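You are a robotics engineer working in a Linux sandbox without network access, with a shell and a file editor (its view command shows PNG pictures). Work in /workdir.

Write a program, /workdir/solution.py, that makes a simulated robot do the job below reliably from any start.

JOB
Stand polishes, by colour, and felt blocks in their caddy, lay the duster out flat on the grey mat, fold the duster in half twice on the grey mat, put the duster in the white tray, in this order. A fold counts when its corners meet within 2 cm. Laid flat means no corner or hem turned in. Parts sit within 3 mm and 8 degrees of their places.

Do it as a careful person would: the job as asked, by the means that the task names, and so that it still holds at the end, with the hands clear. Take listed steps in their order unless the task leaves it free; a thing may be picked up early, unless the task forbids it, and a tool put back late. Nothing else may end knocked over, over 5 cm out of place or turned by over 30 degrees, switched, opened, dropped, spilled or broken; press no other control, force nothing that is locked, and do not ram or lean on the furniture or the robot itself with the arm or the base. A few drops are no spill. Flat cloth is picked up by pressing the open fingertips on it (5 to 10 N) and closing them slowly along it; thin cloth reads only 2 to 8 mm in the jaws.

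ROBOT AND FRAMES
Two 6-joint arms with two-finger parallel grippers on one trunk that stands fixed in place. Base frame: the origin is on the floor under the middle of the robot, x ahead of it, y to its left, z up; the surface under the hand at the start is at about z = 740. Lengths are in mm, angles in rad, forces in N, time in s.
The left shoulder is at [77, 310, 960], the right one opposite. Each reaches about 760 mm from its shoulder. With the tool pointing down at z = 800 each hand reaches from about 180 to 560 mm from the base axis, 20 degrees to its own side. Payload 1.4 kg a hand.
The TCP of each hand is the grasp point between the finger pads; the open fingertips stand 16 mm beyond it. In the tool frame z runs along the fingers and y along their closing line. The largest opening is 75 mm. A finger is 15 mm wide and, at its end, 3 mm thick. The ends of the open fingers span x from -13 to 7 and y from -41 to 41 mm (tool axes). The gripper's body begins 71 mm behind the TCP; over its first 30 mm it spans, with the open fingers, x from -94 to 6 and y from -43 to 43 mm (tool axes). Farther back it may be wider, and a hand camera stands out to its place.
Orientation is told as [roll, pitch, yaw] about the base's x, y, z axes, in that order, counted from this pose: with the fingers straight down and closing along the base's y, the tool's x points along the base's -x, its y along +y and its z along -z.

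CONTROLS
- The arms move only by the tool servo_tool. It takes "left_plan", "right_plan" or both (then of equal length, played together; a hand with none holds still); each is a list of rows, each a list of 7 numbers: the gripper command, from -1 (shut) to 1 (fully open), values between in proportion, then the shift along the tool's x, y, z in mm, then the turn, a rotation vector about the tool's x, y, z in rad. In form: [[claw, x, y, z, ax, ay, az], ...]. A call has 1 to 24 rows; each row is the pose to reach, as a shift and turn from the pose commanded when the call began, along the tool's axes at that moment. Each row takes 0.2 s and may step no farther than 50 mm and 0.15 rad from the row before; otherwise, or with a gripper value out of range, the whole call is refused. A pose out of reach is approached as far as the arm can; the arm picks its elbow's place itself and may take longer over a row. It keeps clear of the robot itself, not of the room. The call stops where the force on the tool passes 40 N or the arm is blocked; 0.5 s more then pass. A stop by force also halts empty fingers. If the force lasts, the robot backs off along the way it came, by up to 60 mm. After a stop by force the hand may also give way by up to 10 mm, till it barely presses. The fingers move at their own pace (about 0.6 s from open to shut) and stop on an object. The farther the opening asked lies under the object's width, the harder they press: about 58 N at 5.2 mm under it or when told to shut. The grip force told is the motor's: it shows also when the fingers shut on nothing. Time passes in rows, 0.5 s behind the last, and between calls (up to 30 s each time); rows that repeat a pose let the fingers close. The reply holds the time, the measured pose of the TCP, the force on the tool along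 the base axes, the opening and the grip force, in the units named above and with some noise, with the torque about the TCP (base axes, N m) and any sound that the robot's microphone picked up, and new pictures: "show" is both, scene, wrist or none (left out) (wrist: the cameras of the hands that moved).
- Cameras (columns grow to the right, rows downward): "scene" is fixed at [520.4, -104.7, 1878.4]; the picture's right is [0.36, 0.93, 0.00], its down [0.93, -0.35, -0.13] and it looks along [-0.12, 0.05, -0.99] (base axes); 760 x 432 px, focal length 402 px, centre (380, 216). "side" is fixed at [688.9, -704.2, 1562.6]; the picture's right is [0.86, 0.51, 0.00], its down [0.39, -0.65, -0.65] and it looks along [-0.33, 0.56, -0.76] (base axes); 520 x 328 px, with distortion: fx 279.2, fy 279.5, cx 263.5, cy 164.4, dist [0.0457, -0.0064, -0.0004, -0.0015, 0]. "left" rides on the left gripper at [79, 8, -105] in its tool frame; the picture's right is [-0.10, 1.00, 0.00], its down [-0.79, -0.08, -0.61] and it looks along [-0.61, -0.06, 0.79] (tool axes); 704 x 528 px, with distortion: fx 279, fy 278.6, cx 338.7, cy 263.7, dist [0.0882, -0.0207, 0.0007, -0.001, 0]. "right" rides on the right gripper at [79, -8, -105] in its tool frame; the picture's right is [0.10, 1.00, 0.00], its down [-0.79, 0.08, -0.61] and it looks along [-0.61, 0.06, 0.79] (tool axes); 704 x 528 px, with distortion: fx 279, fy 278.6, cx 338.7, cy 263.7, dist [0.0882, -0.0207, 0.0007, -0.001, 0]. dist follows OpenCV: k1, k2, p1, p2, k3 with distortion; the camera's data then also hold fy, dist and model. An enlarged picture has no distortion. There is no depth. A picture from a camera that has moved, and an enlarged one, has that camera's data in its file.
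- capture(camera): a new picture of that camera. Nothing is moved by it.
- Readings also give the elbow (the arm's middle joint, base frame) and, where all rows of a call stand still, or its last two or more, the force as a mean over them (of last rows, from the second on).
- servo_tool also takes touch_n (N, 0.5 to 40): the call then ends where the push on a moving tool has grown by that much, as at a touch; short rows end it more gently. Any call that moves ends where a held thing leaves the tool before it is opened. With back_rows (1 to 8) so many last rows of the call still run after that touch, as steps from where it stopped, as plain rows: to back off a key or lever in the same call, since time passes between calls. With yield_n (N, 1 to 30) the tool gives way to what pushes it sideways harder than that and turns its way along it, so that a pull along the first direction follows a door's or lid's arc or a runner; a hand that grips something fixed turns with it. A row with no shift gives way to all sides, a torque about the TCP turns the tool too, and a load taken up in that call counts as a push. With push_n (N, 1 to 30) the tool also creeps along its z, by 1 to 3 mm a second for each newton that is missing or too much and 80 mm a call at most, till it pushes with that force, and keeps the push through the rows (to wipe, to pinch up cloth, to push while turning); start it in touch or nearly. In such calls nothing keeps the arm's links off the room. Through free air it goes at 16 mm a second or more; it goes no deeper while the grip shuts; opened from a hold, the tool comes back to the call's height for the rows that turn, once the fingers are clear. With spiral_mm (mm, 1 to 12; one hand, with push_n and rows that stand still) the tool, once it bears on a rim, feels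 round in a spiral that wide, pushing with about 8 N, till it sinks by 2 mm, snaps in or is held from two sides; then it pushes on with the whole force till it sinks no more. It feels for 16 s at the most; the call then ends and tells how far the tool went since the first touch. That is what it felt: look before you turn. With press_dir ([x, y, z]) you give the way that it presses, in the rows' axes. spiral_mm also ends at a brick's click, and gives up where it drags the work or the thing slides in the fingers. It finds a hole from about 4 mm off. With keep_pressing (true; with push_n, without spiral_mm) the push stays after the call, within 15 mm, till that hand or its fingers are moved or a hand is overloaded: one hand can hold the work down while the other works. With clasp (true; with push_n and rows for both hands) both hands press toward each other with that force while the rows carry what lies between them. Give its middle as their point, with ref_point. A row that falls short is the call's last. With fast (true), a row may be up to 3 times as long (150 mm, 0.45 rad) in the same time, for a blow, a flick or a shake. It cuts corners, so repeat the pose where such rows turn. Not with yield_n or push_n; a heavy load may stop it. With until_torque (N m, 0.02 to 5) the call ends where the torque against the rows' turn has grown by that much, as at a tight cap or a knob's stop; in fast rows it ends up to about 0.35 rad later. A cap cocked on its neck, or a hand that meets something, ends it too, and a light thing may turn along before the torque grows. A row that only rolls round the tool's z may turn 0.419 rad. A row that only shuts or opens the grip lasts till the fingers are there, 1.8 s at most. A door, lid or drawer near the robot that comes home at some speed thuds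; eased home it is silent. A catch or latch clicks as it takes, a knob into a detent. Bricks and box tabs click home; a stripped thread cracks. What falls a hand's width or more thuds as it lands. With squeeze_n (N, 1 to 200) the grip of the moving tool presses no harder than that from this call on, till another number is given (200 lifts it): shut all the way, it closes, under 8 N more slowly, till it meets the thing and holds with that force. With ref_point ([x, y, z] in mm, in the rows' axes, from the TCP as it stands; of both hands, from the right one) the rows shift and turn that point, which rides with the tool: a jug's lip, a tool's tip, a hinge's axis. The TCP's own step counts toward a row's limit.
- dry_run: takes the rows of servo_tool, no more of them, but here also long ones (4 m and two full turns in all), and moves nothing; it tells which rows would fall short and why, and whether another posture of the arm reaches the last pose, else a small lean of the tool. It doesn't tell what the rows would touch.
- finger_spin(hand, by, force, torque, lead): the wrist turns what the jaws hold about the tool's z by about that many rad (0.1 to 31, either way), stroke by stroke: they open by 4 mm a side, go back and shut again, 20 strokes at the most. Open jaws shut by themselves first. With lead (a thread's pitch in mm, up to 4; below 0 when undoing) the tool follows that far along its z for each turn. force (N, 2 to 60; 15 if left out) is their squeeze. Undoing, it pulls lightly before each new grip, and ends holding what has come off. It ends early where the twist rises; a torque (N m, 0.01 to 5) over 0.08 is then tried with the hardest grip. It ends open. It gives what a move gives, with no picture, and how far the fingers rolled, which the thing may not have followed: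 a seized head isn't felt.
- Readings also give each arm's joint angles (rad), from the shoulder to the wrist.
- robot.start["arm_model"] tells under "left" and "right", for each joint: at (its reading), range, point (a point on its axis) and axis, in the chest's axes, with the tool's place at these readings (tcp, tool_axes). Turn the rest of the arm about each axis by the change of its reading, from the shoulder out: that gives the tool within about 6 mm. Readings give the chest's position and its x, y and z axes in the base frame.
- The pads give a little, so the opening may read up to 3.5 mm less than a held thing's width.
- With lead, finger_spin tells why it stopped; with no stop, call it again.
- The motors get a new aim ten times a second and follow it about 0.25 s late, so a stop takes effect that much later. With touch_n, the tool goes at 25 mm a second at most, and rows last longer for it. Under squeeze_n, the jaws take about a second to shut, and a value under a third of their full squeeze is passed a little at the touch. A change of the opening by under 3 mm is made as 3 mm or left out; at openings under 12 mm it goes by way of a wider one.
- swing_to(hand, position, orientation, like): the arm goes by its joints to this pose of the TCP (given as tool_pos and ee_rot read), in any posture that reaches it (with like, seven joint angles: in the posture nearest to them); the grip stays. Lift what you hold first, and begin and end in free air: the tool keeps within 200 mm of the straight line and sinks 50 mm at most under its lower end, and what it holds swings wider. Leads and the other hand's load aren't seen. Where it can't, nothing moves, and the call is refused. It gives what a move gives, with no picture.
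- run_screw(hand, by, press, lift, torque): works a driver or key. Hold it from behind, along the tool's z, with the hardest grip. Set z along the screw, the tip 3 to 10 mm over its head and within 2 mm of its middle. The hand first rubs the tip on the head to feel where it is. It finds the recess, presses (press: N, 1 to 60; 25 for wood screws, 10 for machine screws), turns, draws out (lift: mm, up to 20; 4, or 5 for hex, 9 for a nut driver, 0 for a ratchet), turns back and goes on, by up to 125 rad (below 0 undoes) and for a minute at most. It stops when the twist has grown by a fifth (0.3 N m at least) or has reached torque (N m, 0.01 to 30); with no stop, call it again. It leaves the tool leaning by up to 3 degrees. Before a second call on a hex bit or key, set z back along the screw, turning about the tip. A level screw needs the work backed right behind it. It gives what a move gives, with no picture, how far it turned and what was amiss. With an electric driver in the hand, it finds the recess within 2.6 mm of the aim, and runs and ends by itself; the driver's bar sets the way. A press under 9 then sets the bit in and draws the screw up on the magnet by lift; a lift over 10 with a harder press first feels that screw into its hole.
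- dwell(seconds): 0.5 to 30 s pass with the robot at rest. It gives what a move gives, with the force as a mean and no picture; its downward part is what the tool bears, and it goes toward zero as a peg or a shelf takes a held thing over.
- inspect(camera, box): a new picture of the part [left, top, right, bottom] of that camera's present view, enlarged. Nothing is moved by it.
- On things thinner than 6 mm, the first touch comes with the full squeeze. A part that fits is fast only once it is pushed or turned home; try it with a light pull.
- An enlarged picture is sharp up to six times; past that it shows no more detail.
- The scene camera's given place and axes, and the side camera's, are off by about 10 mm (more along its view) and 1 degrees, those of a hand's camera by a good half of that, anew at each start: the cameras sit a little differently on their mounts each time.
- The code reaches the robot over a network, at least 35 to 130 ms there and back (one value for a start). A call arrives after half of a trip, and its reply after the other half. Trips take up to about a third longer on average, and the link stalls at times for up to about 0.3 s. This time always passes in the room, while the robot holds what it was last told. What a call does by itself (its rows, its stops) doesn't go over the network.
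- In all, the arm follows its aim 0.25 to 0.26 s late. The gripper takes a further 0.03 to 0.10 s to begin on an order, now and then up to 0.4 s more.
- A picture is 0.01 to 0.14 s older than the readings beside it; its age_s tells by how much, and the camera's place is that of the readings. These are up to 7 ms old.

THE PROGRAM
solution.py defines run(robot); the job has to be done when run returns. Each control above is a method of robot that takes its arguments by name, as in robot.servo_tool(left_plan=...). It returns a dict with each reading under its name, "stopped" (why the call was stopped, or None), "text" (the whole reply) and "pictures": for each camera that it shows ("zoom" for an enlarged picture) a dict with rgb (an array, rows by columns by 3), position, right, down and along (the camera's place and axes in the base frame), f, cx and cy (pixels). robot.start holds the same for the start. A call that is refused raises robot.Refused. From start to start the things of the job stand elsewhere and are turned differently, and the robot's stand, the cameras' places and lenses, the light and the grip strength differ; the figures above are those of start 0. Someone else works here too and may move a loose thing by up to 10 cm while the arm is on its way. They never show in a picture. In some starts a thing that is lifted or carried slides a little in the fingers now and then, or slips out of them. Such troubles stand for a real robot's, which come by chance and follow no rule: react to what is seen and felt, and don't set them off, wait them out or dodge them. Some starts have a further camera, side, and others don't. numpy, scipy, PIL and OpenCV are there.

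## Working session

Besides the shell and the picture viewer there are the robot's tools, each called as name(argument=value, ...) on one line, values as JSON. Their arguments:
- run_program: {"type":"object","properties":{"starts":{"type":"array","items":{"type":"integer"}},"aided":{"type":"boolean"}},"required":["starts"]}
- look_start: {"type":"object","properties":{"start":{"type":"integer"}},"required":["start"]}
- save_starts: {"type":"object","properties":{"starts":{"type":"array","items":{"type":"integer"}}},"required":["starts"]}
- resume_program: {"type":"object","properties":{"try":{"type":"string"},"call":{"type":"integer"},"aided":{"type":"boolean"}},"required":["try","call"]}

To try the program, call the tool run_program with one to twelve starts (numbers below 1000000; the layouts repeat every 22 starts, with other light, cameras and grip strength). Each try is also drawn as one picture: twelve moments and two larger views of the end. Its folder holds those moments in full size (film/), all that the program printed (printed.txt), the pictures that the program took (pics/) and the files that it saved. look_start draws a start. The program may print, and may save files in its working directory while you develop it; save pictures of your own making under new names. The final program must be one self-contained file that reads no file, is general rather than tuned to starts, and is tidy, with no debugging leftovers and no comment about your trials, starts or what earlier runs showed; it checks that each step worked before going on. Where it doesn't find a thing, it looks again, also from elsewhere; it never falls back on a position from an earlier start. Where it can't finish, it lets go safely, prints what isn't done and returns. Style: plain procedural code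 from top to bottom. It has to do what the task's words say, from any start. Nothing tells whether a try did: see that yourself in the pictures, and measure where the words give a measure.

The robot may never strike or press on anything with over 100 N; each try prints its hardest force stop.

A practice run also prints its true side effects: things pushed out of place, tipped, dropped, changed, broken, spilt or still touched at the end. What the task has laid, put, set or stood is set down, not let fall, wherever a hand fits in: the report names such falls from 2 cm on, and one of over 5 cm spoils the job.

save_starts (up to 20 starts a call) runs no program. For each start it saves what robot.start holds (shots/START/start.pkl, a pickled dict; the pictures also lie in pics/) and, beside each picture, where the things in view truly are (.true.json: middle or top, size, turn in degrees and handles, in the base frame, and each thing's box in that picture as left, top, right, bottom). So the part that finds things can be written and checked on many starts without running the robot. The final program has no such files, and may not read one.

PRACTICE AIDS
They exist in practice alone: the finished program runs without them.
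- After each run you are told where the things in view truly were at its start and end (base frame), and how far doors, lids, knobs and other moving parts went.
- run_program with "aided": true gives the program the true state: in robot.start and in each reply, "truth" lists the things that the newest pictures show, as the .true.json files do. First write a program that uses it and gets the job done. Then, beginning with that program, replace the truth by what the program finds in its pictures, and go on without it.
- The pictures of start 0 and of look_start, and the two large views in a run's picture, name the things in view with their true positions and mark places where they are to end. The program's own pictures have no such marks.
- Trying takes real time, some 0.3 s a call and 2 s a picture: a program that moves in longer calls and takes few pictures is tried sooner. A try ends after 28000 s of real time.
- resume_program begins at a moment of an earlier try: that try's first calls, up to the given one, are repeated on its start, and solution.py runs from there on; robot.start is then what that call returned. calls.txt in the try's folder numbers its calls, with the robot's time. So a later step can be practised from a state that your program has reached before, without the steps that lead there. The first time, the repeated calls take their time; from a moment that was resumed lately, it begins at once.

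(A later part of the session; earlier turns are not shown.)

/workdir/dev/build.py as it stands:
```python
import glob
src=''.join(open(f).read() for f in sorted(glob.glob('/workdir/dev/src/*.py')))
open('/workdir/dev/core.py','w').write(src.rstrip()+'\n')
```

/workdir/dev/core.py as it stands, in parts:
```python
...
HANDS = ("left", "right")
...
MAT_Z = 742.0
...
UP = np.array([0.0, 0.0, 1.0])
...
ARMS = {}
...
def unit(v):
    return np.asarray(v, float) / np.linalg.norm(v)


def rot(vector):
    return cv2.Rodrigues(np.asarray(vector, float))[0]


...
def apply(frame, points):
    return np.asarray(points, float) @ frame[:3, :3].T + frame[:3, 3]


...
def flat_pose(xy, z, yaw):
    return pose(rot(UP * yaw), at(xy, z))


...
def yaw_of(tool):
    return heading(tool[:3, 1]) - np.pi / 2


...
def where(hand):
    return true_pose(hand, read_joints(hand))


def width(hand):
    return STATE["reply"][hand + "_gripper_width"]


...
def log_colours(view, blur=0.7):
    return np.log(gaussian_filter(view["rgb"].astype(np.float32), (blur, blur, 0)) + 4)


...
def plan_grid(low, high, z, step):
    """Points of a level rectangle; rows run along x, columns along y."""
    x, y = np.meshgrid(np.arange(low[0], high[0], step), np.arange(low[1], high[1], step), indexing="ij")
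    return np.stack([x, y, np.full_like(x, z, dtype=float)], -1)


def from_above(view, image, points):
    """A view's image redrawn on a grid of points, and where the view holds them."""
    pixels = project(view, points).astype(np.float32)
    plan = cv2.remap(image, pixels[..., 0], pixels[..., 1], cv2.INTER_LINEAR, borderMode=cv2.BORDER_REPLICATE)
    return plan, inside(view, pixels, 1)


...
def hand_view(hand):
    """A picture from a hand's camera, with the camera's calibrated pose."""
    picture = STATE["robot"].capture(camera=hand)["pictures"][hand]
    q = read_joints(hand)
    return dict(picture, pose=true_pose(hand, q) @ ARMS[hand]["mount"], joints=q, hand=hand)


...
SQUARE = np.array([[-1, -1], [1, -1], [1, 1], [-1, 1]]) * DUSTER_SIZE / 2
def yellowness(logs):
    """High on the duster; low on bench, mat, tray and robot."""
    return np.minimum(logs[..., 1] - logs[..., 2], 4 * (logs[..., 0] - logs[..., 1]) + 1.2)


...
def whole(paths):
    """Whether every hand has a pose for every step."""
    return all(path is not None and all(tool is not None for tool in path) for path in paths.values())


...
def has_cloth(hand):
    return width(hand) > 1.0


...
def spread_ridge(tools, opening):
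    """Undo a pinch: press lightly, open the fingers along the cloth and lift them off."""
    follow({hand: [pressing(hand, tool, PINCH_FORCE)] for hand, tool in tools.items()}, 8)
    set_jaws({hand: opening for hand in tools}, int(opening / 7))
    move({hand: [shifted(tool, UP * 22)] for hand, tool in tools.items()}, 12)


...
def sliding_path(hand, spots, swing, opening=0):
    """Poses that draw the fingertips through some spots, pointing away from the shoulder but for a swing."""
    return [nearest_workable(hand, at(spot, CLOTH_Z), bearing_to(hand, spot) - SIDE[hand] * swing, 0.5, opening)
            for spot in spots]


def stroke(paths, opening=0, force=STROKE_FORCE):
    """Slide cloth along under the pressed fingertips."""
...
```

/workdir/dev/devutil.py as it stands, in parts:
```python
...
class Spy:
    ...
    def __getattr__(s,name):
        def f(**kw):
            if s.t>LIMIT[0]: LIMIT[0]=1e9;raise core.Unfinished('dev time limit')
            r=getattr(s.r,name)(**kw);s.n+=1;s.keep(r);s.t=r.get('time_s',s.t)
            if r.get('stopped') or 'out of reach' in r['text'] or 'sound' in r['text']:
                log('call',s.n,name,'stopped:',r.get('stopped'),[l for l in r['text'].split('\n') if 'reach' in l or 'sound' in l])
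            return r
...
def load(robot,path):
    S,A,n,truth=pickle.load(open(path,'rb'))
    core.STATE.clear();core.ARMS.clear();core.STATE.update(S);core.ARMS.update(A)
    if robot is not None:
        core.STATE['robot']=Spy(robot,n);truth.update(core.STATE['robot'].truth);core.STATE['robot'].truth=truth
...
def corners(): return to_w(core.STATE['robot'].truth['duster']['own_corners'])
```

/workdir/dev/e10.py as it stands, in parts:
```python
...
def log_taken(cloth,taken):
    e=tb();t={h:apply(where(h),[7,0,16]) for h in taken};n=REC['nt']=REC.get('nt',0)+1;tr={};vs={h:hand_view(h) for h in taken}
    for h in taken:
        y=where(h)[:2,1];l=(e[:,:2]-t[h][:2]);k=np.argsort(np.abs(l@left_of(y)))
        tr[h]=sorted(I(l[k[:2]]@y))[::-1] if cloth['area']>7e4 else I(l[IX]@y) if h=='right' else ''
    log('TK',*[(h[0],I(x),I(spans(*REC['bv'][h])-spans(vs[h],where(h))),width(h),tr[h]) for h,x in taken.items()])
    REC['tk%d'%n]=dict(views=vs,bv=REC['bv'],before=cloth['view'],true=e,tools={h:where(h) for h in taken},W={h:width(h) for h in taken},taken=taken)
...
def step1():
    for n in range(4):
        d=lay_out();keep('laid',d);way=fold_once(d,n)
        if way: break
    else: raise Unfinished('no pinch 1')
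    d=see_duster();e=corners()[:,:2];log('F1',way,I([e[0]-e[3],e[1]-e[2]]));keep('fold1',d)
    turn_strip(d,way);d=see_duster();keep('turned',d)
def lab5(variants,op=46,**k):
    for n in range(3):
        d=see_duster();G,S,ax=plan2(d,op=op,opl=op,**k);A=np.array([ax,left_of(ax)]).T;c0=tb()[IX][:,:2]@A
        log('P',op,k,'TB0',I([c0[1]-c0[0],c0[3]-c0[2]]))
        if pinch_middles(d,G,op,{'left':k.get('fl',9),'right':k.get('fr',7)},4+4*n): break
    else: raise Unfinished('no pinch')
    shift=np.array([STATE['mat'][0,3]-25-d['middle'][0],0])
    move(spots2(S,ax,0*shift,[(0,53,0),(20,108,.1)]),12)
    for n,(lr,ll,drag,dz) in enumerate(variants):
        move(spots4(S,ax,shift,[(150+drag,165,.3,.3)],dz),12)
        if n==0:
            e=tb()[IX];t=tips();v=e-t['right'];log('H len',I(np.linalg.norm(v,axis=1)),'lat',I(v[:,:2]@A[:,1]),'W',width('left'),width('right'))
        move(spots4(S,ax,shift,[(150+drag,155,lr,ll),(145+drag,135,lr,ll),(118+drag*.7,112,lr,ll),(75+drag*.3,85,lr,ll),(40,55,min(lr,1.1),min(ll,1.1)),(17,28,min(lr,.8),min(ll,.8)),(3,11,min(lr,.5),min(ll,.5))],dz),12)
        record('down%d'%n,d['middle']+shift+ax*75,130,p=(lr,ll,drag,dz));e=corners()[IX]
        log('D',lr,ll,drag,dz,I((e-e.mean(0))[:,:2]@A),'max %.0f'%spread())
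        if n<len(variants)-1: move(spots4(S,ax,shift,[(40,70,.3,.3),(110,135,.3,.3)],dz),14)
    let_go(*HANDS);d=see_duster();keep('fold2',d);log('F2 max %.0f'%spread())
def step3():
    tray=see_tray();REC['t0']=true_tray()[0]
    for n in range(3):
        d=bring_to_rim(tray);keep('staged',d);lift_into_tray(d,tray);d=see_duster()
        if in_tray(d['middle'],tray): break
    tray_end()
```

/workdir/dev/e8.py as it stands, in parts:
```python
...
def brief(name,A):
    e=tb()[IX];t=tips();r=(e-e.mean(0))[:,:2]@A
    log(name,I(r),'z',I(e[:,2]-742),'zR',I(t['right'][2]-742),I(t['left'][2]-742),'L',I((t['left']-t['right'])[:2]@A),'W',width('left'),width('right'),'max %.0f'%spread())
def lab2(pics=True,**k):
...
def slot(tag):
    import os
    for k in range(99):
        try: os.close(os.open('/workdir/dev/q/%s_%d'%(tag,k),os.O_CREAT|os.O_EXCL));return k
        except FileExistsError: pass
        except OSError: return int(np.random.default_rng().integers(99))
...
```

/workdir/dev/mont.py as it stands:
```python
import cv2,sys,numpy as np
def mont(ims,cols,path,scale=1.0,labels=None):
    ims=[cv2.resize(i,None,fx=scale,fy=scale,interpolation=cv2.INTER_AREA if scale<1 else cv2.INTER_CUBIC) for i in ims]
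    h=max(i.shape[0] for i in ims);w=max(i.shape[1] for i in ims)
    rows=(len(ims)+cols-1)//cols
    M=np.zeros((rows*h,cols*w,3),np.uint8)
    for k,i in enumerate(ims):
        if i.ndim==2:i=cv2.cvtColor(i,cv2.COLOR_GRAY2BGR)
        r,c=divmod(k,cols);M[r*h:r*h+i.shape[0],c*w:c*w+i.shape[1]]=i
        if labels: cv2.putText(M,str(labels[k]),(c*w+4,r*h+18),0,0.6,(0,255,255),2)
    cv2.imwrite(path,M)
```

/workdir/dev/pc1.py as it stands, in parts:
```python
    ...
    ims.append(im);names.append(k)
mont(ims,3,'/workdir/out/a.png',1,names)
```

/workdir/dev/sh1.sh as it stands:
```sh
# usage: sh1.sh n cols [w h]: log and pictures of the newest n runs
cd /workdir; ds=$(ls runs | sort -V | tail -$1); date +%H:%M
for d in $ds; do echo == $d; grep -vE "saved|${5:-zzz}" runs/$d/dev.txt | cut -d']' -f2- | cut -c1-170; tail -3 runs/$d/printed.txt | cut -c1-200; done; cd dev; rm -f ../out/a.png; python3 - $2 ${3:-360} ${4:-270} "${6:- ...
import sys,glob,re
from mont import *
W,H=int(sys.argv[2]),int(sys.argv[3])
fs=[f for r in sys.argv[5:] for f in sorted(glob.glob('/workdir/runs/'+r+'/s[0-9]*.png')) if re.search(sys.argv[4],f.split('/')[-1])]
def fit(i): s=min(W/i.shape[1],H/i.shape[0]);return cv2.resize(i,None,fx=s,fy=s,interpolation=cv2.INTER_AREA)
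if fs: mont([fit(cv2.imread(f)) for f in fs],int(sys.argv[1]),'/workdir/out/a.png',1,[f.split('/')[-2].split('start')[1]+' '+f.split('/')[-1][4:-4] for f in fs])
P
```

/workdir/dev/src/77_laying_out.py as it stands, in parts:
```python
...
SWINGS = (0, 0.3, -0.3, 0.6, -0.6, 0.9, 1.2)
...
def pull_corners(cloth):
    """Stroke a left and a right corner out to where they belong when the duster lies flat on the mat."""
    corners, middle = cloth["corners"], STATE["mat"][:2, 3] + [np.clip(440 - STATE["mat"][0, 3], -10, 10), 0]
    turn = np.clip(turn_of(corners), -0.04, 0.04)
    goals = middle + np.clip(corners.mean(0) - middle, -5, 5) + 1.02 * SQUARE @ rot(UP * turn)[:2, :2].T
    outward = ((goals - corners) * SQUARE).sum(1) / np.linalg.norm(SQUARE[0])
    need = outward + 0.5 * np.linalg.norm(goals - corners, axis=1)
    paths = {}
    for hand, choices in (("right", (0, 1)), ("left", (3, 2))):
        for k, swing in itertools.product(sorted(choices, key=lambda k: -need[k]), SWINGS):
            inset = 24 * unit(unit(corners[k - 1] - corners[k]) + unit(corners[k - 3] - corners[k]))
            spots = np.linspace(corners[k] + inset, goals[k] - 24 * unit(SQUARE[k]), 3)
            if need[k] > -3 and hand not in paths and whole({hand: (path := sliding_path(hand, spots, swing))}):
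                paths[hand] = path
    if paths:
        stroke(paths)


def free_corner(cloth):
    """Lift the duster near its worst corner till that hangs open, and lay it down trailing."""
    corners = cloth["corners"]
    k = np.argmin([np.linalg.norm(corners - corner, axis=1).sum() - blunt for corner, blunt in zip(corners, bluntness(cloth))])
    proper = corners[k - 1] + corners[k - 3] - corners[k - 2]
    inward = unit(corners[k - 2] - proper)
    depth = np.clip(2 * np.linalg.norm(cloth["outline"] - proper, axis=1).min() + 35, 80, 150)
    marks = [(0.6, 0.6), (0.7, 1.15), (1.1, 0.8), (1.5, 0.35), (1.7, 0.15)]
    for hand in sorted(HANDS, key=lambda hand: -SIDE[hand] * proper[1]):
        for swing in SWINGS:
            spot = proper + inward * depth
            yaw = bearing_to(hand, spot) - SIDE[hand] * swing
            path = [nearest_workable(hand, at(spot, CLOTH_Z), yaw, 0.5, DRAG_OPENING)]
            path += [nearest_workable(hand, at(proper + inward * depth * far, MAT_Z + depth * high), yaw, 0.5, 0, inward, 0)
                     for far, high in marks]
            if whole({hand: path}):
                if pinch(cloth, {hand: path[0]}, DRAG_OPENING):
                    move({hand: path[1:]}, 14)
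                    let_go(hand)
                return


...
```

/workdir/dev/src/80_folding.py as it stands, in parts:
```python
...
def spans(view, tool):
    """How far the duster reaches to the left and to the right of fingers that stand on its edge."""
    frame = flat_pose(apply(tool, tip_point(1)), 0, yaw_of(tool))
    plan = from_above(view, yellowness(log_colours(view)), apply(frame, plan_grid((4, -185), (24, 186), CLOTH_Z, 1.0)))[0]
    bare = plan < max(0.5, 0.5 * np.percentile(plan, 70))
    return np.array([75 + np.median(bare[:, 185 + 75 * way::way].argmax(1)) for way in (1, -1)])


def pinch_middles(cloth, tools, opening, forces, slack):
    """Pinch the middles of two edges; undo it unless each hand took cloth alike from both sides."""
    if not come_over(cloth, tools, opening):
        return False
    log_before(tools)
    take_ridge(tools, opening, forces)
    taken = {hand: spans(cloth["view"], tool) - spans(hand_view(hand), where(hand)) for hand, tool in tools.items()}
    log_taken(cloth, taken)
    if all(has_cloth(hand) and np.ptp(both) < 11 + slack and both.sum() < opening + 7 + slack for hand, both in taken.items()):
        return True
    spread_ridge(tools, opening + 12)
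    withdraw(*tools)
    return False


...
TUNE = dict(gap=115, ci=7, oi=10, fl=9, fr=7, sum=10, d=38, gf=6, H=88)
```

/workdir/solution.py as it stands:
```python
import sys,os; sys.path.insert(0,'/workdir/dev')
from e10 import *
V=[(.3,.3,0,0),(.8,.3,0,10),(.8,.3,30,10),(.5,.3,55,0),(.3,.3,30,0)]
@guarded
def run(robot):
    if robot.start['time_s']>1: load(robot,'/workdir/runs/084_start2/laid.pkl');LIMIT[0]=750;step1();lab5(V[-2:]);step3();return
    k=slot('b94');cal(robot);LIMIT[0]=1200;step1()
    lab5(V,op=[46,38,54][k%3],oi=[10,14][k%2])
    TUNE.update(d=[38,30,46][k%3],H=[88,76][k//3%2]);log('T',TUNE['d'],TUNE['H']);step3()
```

```bash
cd /workdir/dev; cat > pc2.py <<'P'
from e10 import *
from mont import mont
R=pickle.load(open('/workdir/runs/094_start2/rec.pkl','rb'))
ims=[];names=[]
for k in ['tk1','tk3']:
  for h in HANDS:
    r=R[k];v=r['views'][h];T=r['tools'][h];F=flat_pose(apply(T,[7,0,16]),0,yaw_of(T))
    g=apply(F,plan_grid((-40,-185),(80,186),743,1.0))
    im,ok=from_above(v,v['rgb'],g);y=from_above(v,yellowness(log_colours(v)),g)[0];print(k,h,y[54,::20].round(2))
    ims.append(np.vstack([(im*ok[...,None])[::-1,::-1,::-1],np.repeat(np.clip(y*150+60,0,255).astype('uint8')[::-1,::-1,None],3,2)]).copy());names.append(k+h)
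mont(ims,2,'/workdir/out/a.png',1,names)
P
python3 pc2.py; cd ../runs/094_start2; grep -n "call\|L \[" dev.txt | cut -c1-230 | head -12; sed -n '1,3p' calls.txt | cut -c1-200; grep -E "^ *(4[4-9]|50|24[2-5])\b" calls.txt | cut -c1-220
```

```text
tk1 left [-0.2 -0.2 -0.2  0.4  0.5  0.5  0.6  0.5  0.7  0.3  0.7  0.6  0.6  0.6  0.5  0.5 -0.1 -0.2 -0.2]
tk1 right [-0.2 -0.2 -0.2  0.5  0.5  0.5  0.5  0.6  0.6  0.5  0.6  0.6  0.5  0.5  0.5  0.4  0.4 -0.2 -0.2]
1:[163 298] L [] A 0.973 [301, 298, 294, 298] [1, 2, 3, 2] [2, 14] 1.0
4:[191 336] L [] A 0.928 [280, 297, 286, 299] [0, 2, 5, 2] [-1, 10] 0.97
5:[199 350] call 199 servo_tool stopped: None ["left hand out of reach, approached as far as the arm can: row 4 (row 4: the arm would meet the robot's body; short by 10.0 mm and 0.017 rad)"]
6:[205 361] L ['pull'] A 0.966 [299, 297, 290, 300] [1, 2, 4, 1] [-25, -19] 1.0
8:[209 369] call 209 servo_tool stopped: stopped in row 4 (right hand): the force on the tool passed its limit at 40 N (the readings are from after the stop); the commanded pose is now the measured one []
9:[219 385] L ['pull'] A 0.966 [293, 299, 296, 299] [0, 2, 2, 1] [10, 1] 1.0
11:[232 408] L ['pull'] A 0.949 [299, 296, 292, 299] [0, 2, 1, 1] [10, 2] 1.0
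15:[259 461] L [] A 0.913 [277, 299, 285, 295] [1, 1, 1, 1] [5, -2] 0.97
16:[267 475] call 267 servo_tool stopped: None ["left hand out of reach, approached as far as the arm can: row 6 (row 6: the arm would meet the robot's body; short by 6.0 mm and 0.017 rad)"]
17:[273 485] L ['pull'] A 0.971 [298, 299, 298, 300] [1, 2, 1, 0] [-2, 4] 1.0
21:[299 534] L [] A 0.876 [281, 299, 257, 297] [1, 1, 1, 1] [8, 4] 0.92
22:[307 548] call 307 servo_tool stopped: None ["left hand out of reach, approached as far as the arm can: row 4 (row 4: the arm would meet the robot's body; short by 10.0 mm and 0.017 rad)"]
1 3.1 s servo_tool
2 3.2 s capture
3 3.5 s inspect
44 63.2 s capture
45 66.0 s servo_tool
46 67.0 s dwell
47 67.1 s capture
48 70.7 s servo_tool
49 71.8 s dwell
50 71.8 s capture
242 421.4 s servo_tool
243 423.7 s servo_tool
244 426.9 s servo_tool
245 428.6 s servo_toolTraceback (most recent call last):
  File "/workdir/dev/pc2.py", line 7, in <module>
    r=R[k];v=r['views'][h];T=r['tools'][h];F=flat_pose(apply(T,[7,0,16]),0,yaw_of(T))
      ~^^^
KeyError: 'tk3'
```

View /workdir/out/a.png

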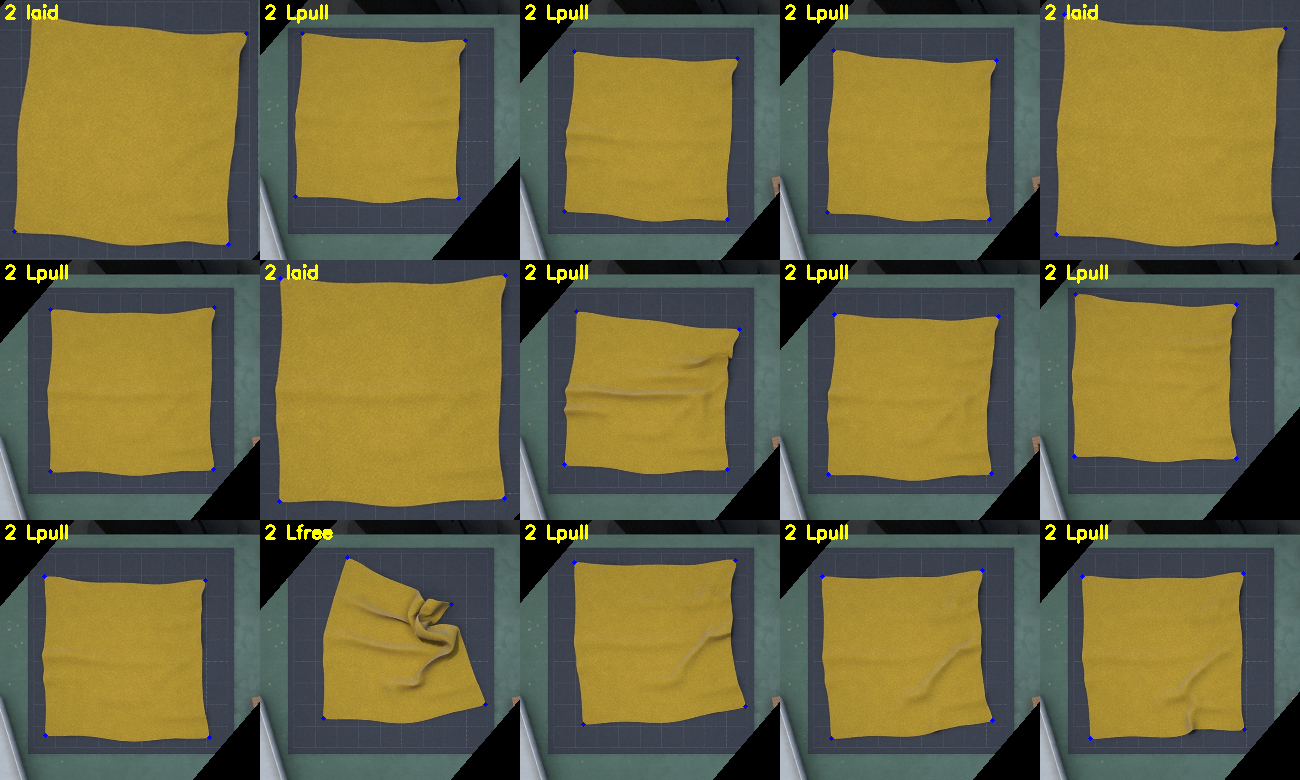

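```bash
cd /workdir/dev; python3 - <<'P'
s=open('src/80_folding.py').read()
s=s.replace("bare = plan < max(0.5, 0.5 * np.percentile(plan, 70))","bare = plan < np.percentile(plan, [4, 65]).mean()")
s=s.replace("spread_ridge(tools, opening + 12)","spread_ridge(tools, 68)")
open('src/80_folding.py','w').write(s)
s=open('src/77_laying_out.py').read()
a=s.index('    goals = middle + np.clip');b=s.index('def free_corner')
s=s[:a]+'''    goals = middle + np.clip(corners.mean(0) - middle, -12, 12) + 1.025 * SQUARE @ rot(UP * turn)[:2, :2].T
    outward = ((goals - corners) * SQUARE).sum(1) / np.linalg.norm(SQUARE[0])
    need = outward + 0.5 * np.linalg.norm(goals - corners, axis=1)
    if np.linalg.norm(goals.mean(0) - corners.mean(0)) < 10:
        need = (need + np.roll(need, 2)) / 2
    paths = {}
    for hand, choices in (("right", (0, 1)), ("left", (3, 2))):
        for k, swing in itertools.product(sorted(choices, key=lambda k: -need[k]), SWINGS):
            inset = 24 * unit(unit(corners[k - 1] - corners[k]) + unit(corners[k - 3] - corners[k]))
            spots = np.linspace(corners[k] + inset, goals[k] - 24 * unit(SQUARE[k]), 3)
            if need[k] > -3 and hand not in paths and whole({hand: (path := sliding_path(hand, spots, swing))}):
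                paths[hand] = path
    if paths:
        stroke(paths)


'''+s[b:]
open('src/77_laying_out.py','w').write(s)
s=open('devutil.py').read()
s=s.replace("""if 'reach' in l or 'sound' in l])""","""if 'reach' in l or 'sound' in l],[(h,r[h+'_tool_pos'],r[h+'_force']) for h in core.HANDS if 'limit' in str(r.get('stopped')) and h in r['stopped']],[f.name for f in __import__('traceback').extract_stack()[-6:-2]] if r.get('stopped') else '')""").replace("'stopped:',r.get('stopped'),","'stopped:',str(r.get('stopped'))[8:62],")
open('devutil.py','w').write(s)
P
python3 build.py; cat > pc2.py <<'P'
from e10 import *
R=pickle.load(open('/workdir/runs/094_start2/rec.pkl','rb'))
for k in ['tk1','tk2']:
  for h in HANDS:
    r=R[k];print(k,h,spans(r['before'],r['tools'][h]),spans(*r['bv'][h]),spans(r['views'][h],r['tools'][h]))
P
python3 pc2.py
sed -i "s#load(robot,'/workdir/runs/084_start2/laid.pkl');LIMIT\[0\]=750;step1();#load(robot,'/workdir/runs/071_start9/turned.pkl');LIMIT[0]=650;#" ../solution.py
```

```text
tk1 left [153. 144.] [153. 146.] [134. 128.]
tk1 right [151. 154.] [154.  154.5] [139. 129.]
tk2 left [151. 144.] [150. 148.] [133. 132.]
tk2 right [148. 154.] [154. 151.] [138. 137.]
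```

resume_program(try="071_start9", call=154, aided=true)

```text
start 9: the program ran to its end; ended at 502 s after 120 calls; force stops 0; side effects: none; picture: runs/095_start9/film.png
truly, at the start (base frame, mm): polish caddy middle [543.0, 451.0, 757.0], turned -108.0 degrees; coarse polish middle [373.0, 373.0, 786.0], turned -140.0 degrees; medium polish middle [405.0, 307.0, 786.0], turned -84.0 degrees; fine polish middle [308.0, 565.0, 786.0], turned -32.0 degrees; felt block middle [340.0, 494.0, 772.0], turned 58.0 degrees; felt block middle [278.0, 361.0, 772.0], turned 131.0 degrees; duster middle [349.0, -351.0, 741.0], its own corners [[188.0, -199.0, 735.0], [197.0, -501.0, 741.0], [501.0, -496.0, 741.0], [491.0, -195.0, 742.0]], 100% lying open; grey mat top [425.0, 70.0, 742.0], turned -90.0 degrees; white tray top [657.0, -248.0, 744.0], turned -89.0 degrees
truly, at the end (base frame, mm): polish caddy middle [543.0, 451.0, 757.0], turned -108.0 degrees; coarse polish middle [373.0, 373.0, 786.0], turned -140.0 degrees; medium polish middle [405.0, 307.0, 786.0], turned -84.0 degrees; fine polish middle [308.0, 565.0, 786.0], turned -32.0 degrees; felt block middle [340.0, 494.0, 772.0], turned 58.0 degrees; felt block middle [278.0, 361.0, 772.0], turned 131.0 degrees; duster middle [652.0, -249.0, 750.0], its own corners [[722.0, -169.0, 745.0], [711.0, -179.0, 751.0], [697.0, -164.0, 749.0], [720.0, -164.0, 749.0]], 28% lying open; grey mat top [425.0, 70.0, 742.0], turned -90.0 degrees; white tray top [657.0, -248.0, 744.0], turned -89.0 degrees
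```

```bash
cd /workdir/dev; sh sh1.sh 1 5 260 260 "out of reach"
```

```text
12:05
== 095_start9
 P 46 {} TB0 [[-2, -4], [-3, 0]]
 TK ('l', [18, -1], [4, -29], 2.9, '') ('r', [10, 76], [14, 75], 2.9, [131, 134, -130, -132])
 P 46 {} TB0 [[-2, -3], [3, 0]]
 TK ('l', [2, 1], [13, 1], 3.1, '') ('r', [8, 16], [12, 16], 4.0, [133, 135, -132, -131])
 H len [139, 140, 137, 132] lat [9, 10, 22, 11] W 3.1 3.8
 D 0.5 0.3 55 0 [[1, -7], [-10, -14], [5, 15], [5, 6]] max 33
 D 0.3 0.3 30 0 [[-1, -8], [-7, -10], [3, 13], [5, 5]] max 24
 F2 max 24
 SL 1.53 [189, -17] max 24.0
 SL 0.14 [187, 4] max 23.9
 SL 0.03 [-6, 10] max 23.7
 CL [[3, -7], [-4, -8], [5, 14], [-3, 0]] max 24 8.4
 CL [[5, -7], [0, -9], [5, 16], [-10, 1]] max 25 8.4
 TR max 25.5 [[5, -8], [0, -9], [5, 15], [-10, 2]] z [5, 1, 5, 7] box [[-80, -82], [79, 82]] moved [0, 0]
```

```bash
cd /workdir/dev; cat > pc2.py <<'P'
from e10 import *
from mont import mont
R=pickle.load(open('/workdir/runs/095_start9/rec.pkl','rb'))
ims=[];names=[]
for k in ['tk1','tk2']:
  for h in HANDS:
    r=R[k];v=r['views'][h];T=r['tools'][h];F=flat_pose(apply(T,[7,0,16]),0,yaw_of(T))
    g=apply(F,plan_grid((-40,-185),(170,186),744,1.0))
    im,ok=from_above(v,v['rgb'],g)
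    ims.append((im*ok[...,None])[::-1,::-1,::-1].copy());names.append(k+h)
  ims.append(cv2.resize(r['views']['left']['rgb'][:400,:,::-1],(371,210)));names.append('raw')
mont(ims,3,'/workdir/out/a.png',1,names)
P
python3 pc2.py
```

```text
(no output)
```

View /workdir/out/a.png

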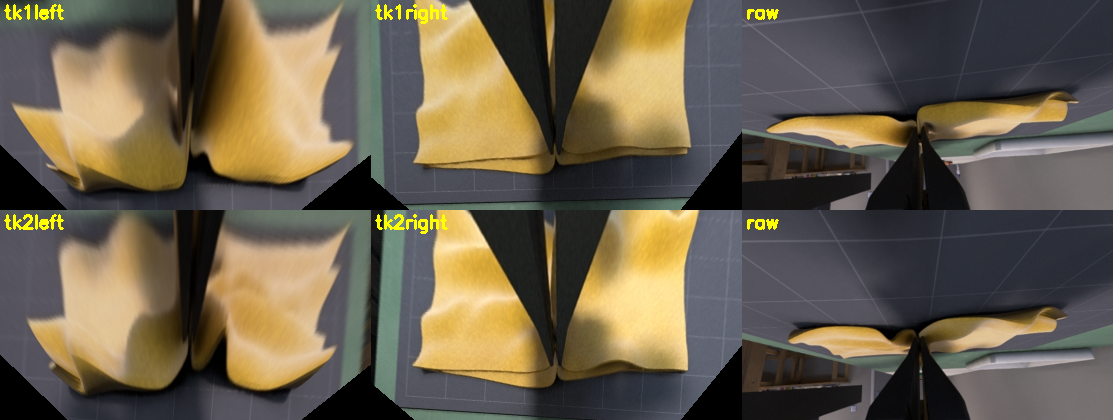

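```bash
cd /workdir/dev; python3 - <<'P'
s=open('src/80_folding.py').read()
s=s.replace("bare = plan < np.percentile(plan, [4, 65]).mean()","bare = plan < np.percentile(plan, [4, 65]) @ [0.7, 0.3]")
s=s.replace("""    taken = {hand: spans(cloth["view"], tool) - spans(hand_view(hand), where(hand)) for hand, tool in tools.items()}
    log_taken(cloth, taken)
    if all(has_cloth(hand) and np.ptp(both) < 11 + slack and both.sum() < opening + 7 + slack for hand, both in taken.items()):
""","""    taken = {hand: spans(cloth["view"], tool) - spans(hand_view(hand), where(hand))
             for hand, tool in tools.items() if apply(tool @ ARMS[hand]["mount"], [0, 0, 0])[2] > MAT_Z + 65}
    log_taken(cloth, taken)
    if all(map(has_cloth, tools)) and all(np.ptp(both) < 14 + slack and both.sum() < opening + 7 + slack for both in taken.values()):
""")
open('src/80_folding.py','w').write(s)
s=open('e10.py').read()
s=s.replace("    log('TK',*[","    log('TK',width('left'),*[")
s=s.replace("'lat',I(v[:,:2]@A[:,1]),'W'","'L',I((t['left']-t['right'])[:2]@A),'W'")
s=s.replace("'TB0',I([c0[1]-c0[0],c0[3]-c0[2]]))","'TB0',I([c0[1]-c0[0],c0[3]-c0[2]]),'cm',I((d['corners'][2:].mean(0)-d['corners'][:2].mean(0))@ax),'axerr',I(c0[2:].mean(0)[1]-c0[:2].mean(0)[1]))")
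open('e10.py','w').write(s)
P
python3 build.py; cat > pc2.py <<'P'
from e10 import *
for run in ('094_start2','095_start9'):
 R=pickle.load(open('/workdir/runs/%s/rec.pkl'%run,'rb'))
 for k in ['tk1','tk2']:
  for h in HANDS:
    r=R[k];print(k,h,spans(r['before'],r['tools'][h]),spans(*r['bv'][h]),spans(r['views'][h],r['tools'][h]),r['views'][h]['pose'][2,3].round())
P
python3 pc2.py
cat > ../solution.py <<'P'
import sys,os; sys.path.insert(0,'/workdir/dev')
from e10 import *
V=[(.3,.3,0,0),(.8,.3,15,10),(.3,.3,30,0)]
@guarded
def run(robot):
    k=slot('b96');cal(robot);LIMIT[0]=1000;step1()
    lab5(V,op=[46,36][k%2],share=[0,-.5,0][k%3])
    TUNE.update(d=[38,30,46][k%3],H=[88,76][k//3%2]);log('T',TUNE['d'],TUNE['H']);step3()
P
```

```text
tk1 left [154. 145.] [154. 147.] [135. 129.] 850.0
tk1 right [152. 155.] [155. 155.] [140. 129.] 835.0
tk2 left [152. 145.] [151. 149.] [133. 133.] 850.0
tk2 right [149. 155.] [155.5 152. ] [139. 138.] 834.0
tk1 left [154. 148.] [150.5 158. ] [139.  159.5] 795.0
tk1 right [151. 152.] [157. 151.] [143.  94.] 848.0
tk2 left [138. 138.] [150.  75.] [136.5 138.5] 796.0
tk2 right [146.5 151. ] [154. 150.] [141.5 134. ] 843.0
```

run_program(starts=[1,3,4,5,6,7,8,10,12,17], aided=true)

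```text
start 1: the program ran to its end; ended at 480 s after 271 calls; force stops 0; side effects: none; picture: runs/096_start1/film.png
truly, at the start (base frame, mm): polish caddy middle [568.0, 323.0, 757.0], turned -109.0 degrees; coarse polish middle [425.0, 316.0, 786.0], turned 13.0 degrees; medium polish middle [385.0, 208.0, 786.0], turned 0.0 degrees; fine polish middle [366.0, 272.0, 786.0], turned -140.0 degrees; felt block middle [437.0, 439.0, 772.0], turned -112.0 degrees; felt block middle [294.0, 265.0, 772.0], turned 75.0 degrees; duster middle [391.0, -354.0, 740.0], its own corners [[244.0, -189.0, 735.0], [239.0, -490.0, 716.0], [530.0, -512.0, 741.0], [546.0, -211.0, 745.0]], 100% lying open; grey mat top [475.0, -30.0, 742.0], turned -90.0 degrees; white tray top [661.0, -379.0, 744.0], turned -86.0 degrees; tray middle [661.0, -379.0, 752.0], turned -86.0 degrees
truly, at the end (base frame, mm): polish caddy middle [568.0, 323.0, 757.0], turned -109.0 degrees; coarse polish middle [425.0, 316.0, 786.0], turned 13.0 degrees; medium polish middle [385.0, 208.0, 786.0], turned 0.0 degrees; fine polish middle [366.0, 272.0, 786.0], turned -140.0 degrees; felt block middle [437.0, 439.0, 772.0], turned -112.0 degrees; felt block middle [294.0, 265.0, 772.0], turned 75.0 degrees; duster middle [658.0, -407.0, 753.0], its own corners [[704.0, -342.0, 745.0], [723.0, -325.0, 746.0], [716.0, -314.0, 745.0], [693.0, -349.0, 745.0]], 26% lying open; grey mat top [475.0, -30.0, 742.0], turned -90.0 degrees; white tray top [661.0, -379.0, 744.0], turned -86.0 degrees

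start 3: the program ran to its end; ended at 596 s after 356 calls; force stops 0; side effects: none; picture: runs/096_start3/film.png
truly, at the start (base frame, mm): polish caddy middle [589.0, 420.0, 757.0], turned 112.0 degrees; coarse polish middle [455.0, 392.0, 786.0], turned -70.0 degrees; medium polish middle [458.0, 278.0, 787.0], turned 126.0 degrees; fine polish middle [385.0, 570.0, 786.0], turned -64.0 degrees; felt block middle [318.0, 472.0, 772.0], turned 108.0 degrees; felt block middle [353.0, 387.0, 772.0], turned -59.0 degrees; duster middle [388.0, -279.0, 740.0], its own corners [[237.0, -125.0, 720.0], [238.0, -426.0, 728.0], [538.0, -427.0, 741.0], [533.0, -125.0, 742.0]], 100% lying open; grey mat top [475.0, 70.0, 742.0], turned -90.0 degrees; white tray top [687.0, -272.0, 744.0], turned -82.0 degrees
truly, at the end (base frame, mm): polish caddy middle [589.0, 420.0, 757.0], turned 112.0 degrees; coarse polish middle [455.0, 392.0, 786.0], turned -70.0 degrees; medium polish middle [458.0, 278.0, 787.0], turned 126.0 degrees; fine polish middle [385.0, 570.0, 786.0], turned -64.0 degrees; felt block middle [318.0, 472.0, 772.0], turned 108.0 degrees; felt block middle [353.0, 387.0, 772.0], turned -59.0 degrees; duster middle [467.0, 83.0, 744.0], its own corners [[337.0, 248.0, 743.0], [301.0, -48.0, 743.0], [599.0, -72.0, 743.0], [607.0, 228.0, 743.0]], 98% lying open; grey mat top [475.0, 70.0, 742.0], turned -90.0 degrees; white tray top [687.0, -272.0, 744.0], turned -82.0 degrees

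start 4: the program ran to its end; ended at 437 s after 247 calls; force stops 0; side effects: none; picture: runs/096_start4/film.png
truly, at the start (base frame, mm): polish caddy middle [496.0, 389.0, 757.0], turned -81.0 degrees; coarse polish middle [300.0, 326.0, 786.0], turned 17.0 degrees; medium polish middle [386.0, 318.0, 786.0], turned -26.0 degrees; fine polish middle [346.0, 387.0, 786.0], turned 40.0 degrees; felt block middle [290.0, 466.0, 772.0], turned -96.0 degrees; felt block middle [268.0, 257.0, 772.0], turned 26.0 degrees; duster middle [347.0, -395.0, 741.0], its own corners [[200.0, -229.0, 741.0], [187.0, -530.0, 726.0], [485.0, -554.0, 741.0], [503.0, -253.0, 742.0]], 100% lying open; grey mat top [425.0, 20.0, 742.0], turned -90.0 degrees; white tray top [621.0, -333.0, 744.0], turned -93.0 degrees
truly, at the end (base frame, mm): polish caddy middle [496.0, 389.0, 757.0], turned -81.0 degrees; coarse polish middle [300.0, 326.0, 786.0], turned 17.0 degrees; medium polish middle [386.0, 324.0, 786.0], turned -28.0 degrees; fine polish middle [346.0, 387.0, 786.0], turned 40.0 degrees; felt block middle [290.0, 466.0, 772.0], turned -96.0 degrees; felt block middle [268.0, 257.0, 772.0], turned 26.0 degrees; duster middle [617.0, -350.0, 753.0], its own corners [[683.0, -287.0, 745.0], [678.0, -273.0, 748.0], [672.0, -260.0, 745.0], [673.0, -274.0, 745.0]], 26% lying open; grey mat top [425.0, 20.0, 742.0], turned -90.0 degrees; white tray top [621.0, -333.0, 744.0], turned -93.0 degrees

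start 5: the program ran to its end; ended at 697 s after 383 calls; force stops 2, the hardest at 40 N; side effects: none; picture: runs/096_start5/film.png
truly, at the start (base frame, mm): polish caddy middle [496.0, 501.0, 757.0], turned -97.0 degrees; coarse polish middle [398.0, 559.0, 786.0], turned 70.0 degrees; medium polish middle [373.0, 433.0, 786.0], turned 101.0 degrees; fine polish middle [336.0, 500.0, 786.0], turned -142.0 degrees; felt block middle [281.0, 608.0, 772.0], turned -58.0 degrees; felt block middle [265.0, 412.0, 772.0], turned -84.0 degrees; duster middle [357.0, -162.0, 741.0], its own corners [[203.0, -3.0, 741.0], [199.0, -304.0, 741.0], [503.0, -314.0, 741.0], [506.0, -14.0, 744.0]], 100% lying open; grey mat top [425.0, 170.0, 742.0], turned -90.0 degrees; white tray top [615.0, -155.0, 744.0], turned -88.0 degrees; tray middle [615.0, -155.0, 752.0], turned -88.0 degrees
truly, at the end (base frame, mm): polish caddy middle [496.0, 501.0, 757.0], turned -97.0 degrees; coarse polish middle [398.0, 559.0, 786.0], turned 70.0 degrees; medium polish middle [373.0, 433.0, 786.0], turned 101.0 degrees; fine polish middle [336.0, 500.0, 786.0], turned -142.0 degrees; felt block middle [281.0, 608.0, 772.0], turned -58.0 degrees; felt block middle [265.0, 412.0, 772.0], turned -84.0 degrees; duster middle [372.0, 174.0, 748.0], its own corners [[437.0, 21.0, 751.0], [314.0, 30.0, 743.0], [378.0, 325.0, 743.0], [331.0, 266.0, 751.0]], 47% lying open; grey mat top [425.0, 170.0, 742.0], turned -90.0 degrees; white tray top [615.0, -155.0, 744.0], turned -88.0 degrees

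start 6: the program ran to its end; ended at 810 s after 459 calls; force stops 0; side effects: none; picture: runs/096_start6/film.png
truly, at the start (base frame, mm): polish caddy middle [581.0, 400.0, 757.0], turned -66.0 degrees; coarse polish middle [392.0, 336.0, 786.0], turned -116.0 degrees; medium polish middle [459.0, 255.0, 786.0], turned 37.0 degrees; fine polish middle [301.0, 363.0, 786.0], turned -175.0 degrees; felt block middle [372.0, 416.0, 772.0], turned 16.0 degrees; felt block middle [301.0, 259.0, 772.0], turned -130.0 degrees; duster middle [392.0, -308.0, 740.0], its own corners [[246.0, -142.0, 737.0], [239.0, -443.0, 716.0], [530.0, -468.0, 741.0], [548.0, -166.0, 744.0]], 100% lying open; grey mat top [475.0, 20.0, 742.0], turned -90.0 degrees; white tray top [673.0, -306.0, 744.0], turned -85.0 degrees
truly, at the end (base frame, mm): polish caddy middle [581.0, 400.0, 757.0], turned -66.0 degrees; coarse polish middle [392.0, 336.0, 786.0], turned -116.0 degrees; medium polish middle [459.0, 255.0, 786.0], turned 37.0 degrees; fine polish middle [301.0, 363.0, 786.0], turned -175.0 degrees; felt block middle [372.0, 416.0, 772.0], turned 16.0 degrees; felt block middle [301.0, 259.0, 772.0], turned -130.0 degrees; duster middle [671.0, -322.0, 750.0], its own corners [[714.0, -247.0, 745.0], [744.0, -233.0, 746.0], [737.0, -224.0, 745.0], [692.0, -249.0, 745.0]], 30% lying open; grey mat top [475.0, 20.0, 742.0], turned -90.0 degrees; white tray top [670.0, -308.0, 744.0], turned -86.0 degrees

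start 7: the program ran to its end; ended at 480 s after 297 calls; force stops 0; side effects: none; picture: runs/096_start7/film.png
truly, at the start (base frame, mm): polish caddy middle [581.0, 479.0, 757.0], turned -109.0 degrees; coarse polish middle [408.0, 454.0, 786.0], turned 50.0 degrees; medium polish middle [449.0, 345.0, 786.0], turned 28.0 degrees; fine polish middle [425.0, 568.0, 786.0], turned 168.0 degrees; felt block middle [321.0, 576.0, 772.0], turned 9.0 degrees; felt block middle [315.0, 399.0, 772.0], turned 22.0 degrees; duster middle [399.0, -238.0, 742.0], its own corners [[263.0, -64.0, 743.0], [237.0, -363.0, 718.0], [529.0, -403.0, 741.0], [562.0, -117.0, 741.0]], 100% lying open; grey mat top [475.0, 120.0, 742.0], turned -90.0 degrees; white tray top [671.0, -224.0, 744.0], turned -64.0 degrees
truly, at the end (base frame, mm): polish caddy middle [581.0, 479.0, 757.0], turned -109.0 degrees; coarse polish middle [408.0, 454.0, 786.0], turned 50.0 degrees; medium polish middle [449.0, 345.0, 786.0], turned 28.0 degrees; fine polish middle [425.0, 568.0, 786.0], turned 168.0 degrees; felt block middle [321.0, 576.0, 772.0], turned 9.0 degrees; felt block middle [315.0, 399.0, 772.0], turned 22.0 degrees; duster middle [477.0, 129.0, 744.0], its own corners [[343.0, 293.0, 749.0], [322.0, -7.0, 743.0], [607.0, -27.0, 743.0], [610.0, 274.0, 744.0]], 95% lying open; grey mat top [475.0, 120.0, 742.0], turned -90.0 degrees; white tray top [671.0, -224.0, 744.0], turned -64.0 degrees

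start 8: the program ran to its end; ended at 473 s after 274 calls; force stops 0; side effects: none; picture: runs/096_start8/film.png
truly, at the start (base frame, mm): polish caddy middle [497.0, 359.0, 757.0], turned 98.0 degrees; coarse polish middle [328.0, 359.0, 786.0], turned -107.0 degrees; medium polish middle [319.0, 235.0, 786.0], turned 44.0 degrees; fine polish middle [359.0, 516.0, 786.0], turned -120.0 degrees; felt block middle [269.0, 418.0, 772.0], turned -112.0 degrees; felt block middle [320.0, 301.0, 772.0], turned -92.0 degrees; duster middle [349.0, -304.0, 741.0], its own corners [[199.0, -140.0, 740.0], [188.0, -442.0, 733.0], [490.0, -461.0, 741.0], [502.0, -159.0, 745.0]], 100% lying open; grey mat top [425.0, 20.0, 742.0], turned -90.0 degrees; white tray top [638.0, -335.0, 744.0], turned -91.0 degrees
truly, at the end (base frame, mm): polish caddy middle [497.0, 359.0, 757.0], turned 98.0 degrees; coarse polish middle [328.0, 359.0, 786.0], turned -107.0 degrees; medium polish middle [319.0, 235.0, 786.0], turned 44.0 degrees; fine polish middle [359.0, 516.0, 786.0], turned -120.0 degrees; felt block middle [269.0, 418.0, 772.0], turned -112.0 degrees; felt block middle [320.0, 301.0, 772.0], turned -92.0 degrees; duster middle [632.0, -343.0, 749.0], its own corners [[700.0, -272.0, 745.0], [694.0, -267.0, 750.0], [694.0, -258.0, 748.0], [690.0, -261.0, 746.0]], 27% lying open; grey mat top [425.0, 20.0, 742.0], turned -90.0 degrees; white tray top [638.0, -335.0, 744.0], turned -91.0 degrees

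start 10: the program ran to its end; ended at 422 s after 242 calls; force stops 0; side effects: none; picture: runs/096_start10/film.png
truly, at the start (base frame, mm): polish caddy middle [523.0, 510.0, 757.0], turned 108.0 degrees; coarse polish middle [406.0, 521.0, 786.0], turned -124.0 degrees; medium polish middle [302.0, 413.0, 786.0], turned 31.0 degrees; fine polish middle [270.0, 577.0, 786.0], turned -176.0 degrees; felt block middle [363.0, 642.0, 772.0], turned 42.0 degrees; felt block middle [380.0, 422.0, 772.0], turned -103.0 degrees; duster middle [345.0, -246.0, 741.0], its own corners [[189.0, -90.0, 735.0], [191.0, -389.0, 735.0], [493.0, -395.0, 741.0], [492.0, -95.0, 742.0]], 100% lying open; grey mat top [425.0, 170.0, 742.0], turned -90.0 degrees; white tray top [604.0, -192.0, 744.0], turned -94.0 degrees; tray middle [604.0, -192.0, 752.0], turned -94.0 degrees
truly, at the end (base frame, mm): polish caddy middle [523.0, 510.0, 757.0], turned 108.0 degrees; coarse polish middle [406.0, 521.0, 786.0], turned -124.0 degrees; medium polish middle [302.0, 413.0, 786.0], turned 31.0 degrees; fine polish middle [270.0, 577.0, 786.0], turned -176.0 degrees; felt block middle [363.0, 642.0, 772.0], turned 42.0 degrees; felt block middle [380.0, 422.0, 772.0], turned -103.0 degrees; duster middle [604.0, -207.0, 750.0], its own corners [[679.0, -137.0, 745.0], [671.0, -130.0, 747.0], [663.0, -121.0, 745.0], [650.0, -130.0, 746.0]], 26% lying open; grey mat top [425.0, 170.0, 742.0], turned -90.0 degrees; white tray top [604.0, -192.0, 744.0], turned -94.0 degrees

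start 12: the program ran to its end; ended at 452 s after 261 calls; force stops 0; side effects: none; picture: runs/096_start12/film.png
truly, at the start (base frame, mm): polish caddy middle [548.0, 407.0, 757.0], turned -71.0 degrees; coarse polish middle [391.0, 434.0, 786.0], turned -1.0 degrees; medium polish middle [425.0, 336.0, 786.0], turned -2.0 degrees; fine polish middle [349.0, 525.0, 786.0], turned 107.0 degrees; felt block middle [331.0, 448.0, 772.0], turned -45.0 degrees; felt block middle [317.0, 318.0, 772.0], turned -69.0 degrees; duster middle [405.0, -294.0, 741.0], its own corners [[261.0, -125.0, 741.0], [238.0, -426.0, 735.0], [540.0, -456.0, 741.0], [563.0, -155.0, 742.0]], 100% lying open; grey mat top [475.0, 70.0, 742.0], turned -90.0 degrees; white tray top [688.0, -273.0, 744.0], turned -81.0 degrees
truly, at the end (base frame, mm): polish caddy middle [548.0, 407.0, 757.0], turned -71.0 degrees; coarse polish middle [391.0, 434.0, 786.0], turned -1.0 degrees; medium polish middle [425.0, 336.0, 786.0], turned -2.0 degrees; fine polish middle [349.0, 525.0, 786.0], turned 107.0 degrees; felt block middle [331.0, 448.0, 772.0], turned -45.0 degrees; felt block middle [317.0, 318.0, 772.0], turned -69.0 degrees; duster middle [673.0, -279.0, 750.0], its own corners [[720.0, -195.0, 745.0], [729.0, -188.0, 745.0], [711.0, -174.0, 745.0], [704.0, -201.0, 746.0]], 29% lying open; grey mat top [475.0, 70.0, 742.0], turned -90.0 degrees; white tray top [688.0, -274.0, 744.0], turned -81.0 degrees

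start 17: the program ran to its end; ended at 761 s after 428 calls; force stops 0; side effects: none; picture: runs/096_start17/film.png
truly, at the start (base frame, mm): polish caddy middle [547.0, 505.0, 757.0], turned -78.0 degrees; coarse polish middle [371.0, 515.0, 786.0], turned 88.0 degrees; medium polish middle [374.0, 378.0, 786.0], turned -178.0 degrees; fine polish middle [378.0, 587.0, 786.0], turned -29.0 degrees; felt block middle [310.0, 519.0, 772.0], turned -108.0 degrees; felt block middle [445.0, 428.0, 772.0], turned -136.0 degrees; duster middle [393.0, -177.0, 740.0], its own corners [[241.0, -16.0, 735.0], [237.0, -318.0, 727.0], [537.0, -331.0, 741.0], [543.0, -30.0, 742.0]], 100% lying open; grey mat top [475.0, 170.0, 742.0], turned -90.0 degrees; white tray top [660.0, -178.0, 744.0], turned -83.0 degrees
truly, at the end (base frame, mm): polish caddy middle [547.0, 505.0, 757.0], turned -78.0 degrees; coarse polish middle [371.0, 515.0, 786.0], turned 88.0 degrees; medium polish middle [374.0, 378.0, 786.0], turned -178.0 degrees; fine polish middle [378.0, 587.0, 786.0], turned -29.0 degrees; felt block middle [310.0, 519.0, 772.0], turned -108.0 degrees; felt block middle [445.0, 428.0, 772.0], turned -136.0 degrees; duster middle [458.0, 205.0, 749.0], its own corners [[356.0, 282.0, 743.0], [294.0, 111.0, 743.0], [590.0, 74.0, 743.0], [553.0, 371.0, 746.0]], 69% lying open; grey mat top [475.0, 170.0, 742.0], turned -90.0 degrees; white tray top [660.0, -178.0, 744.0], turned -83.0 degrees
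```

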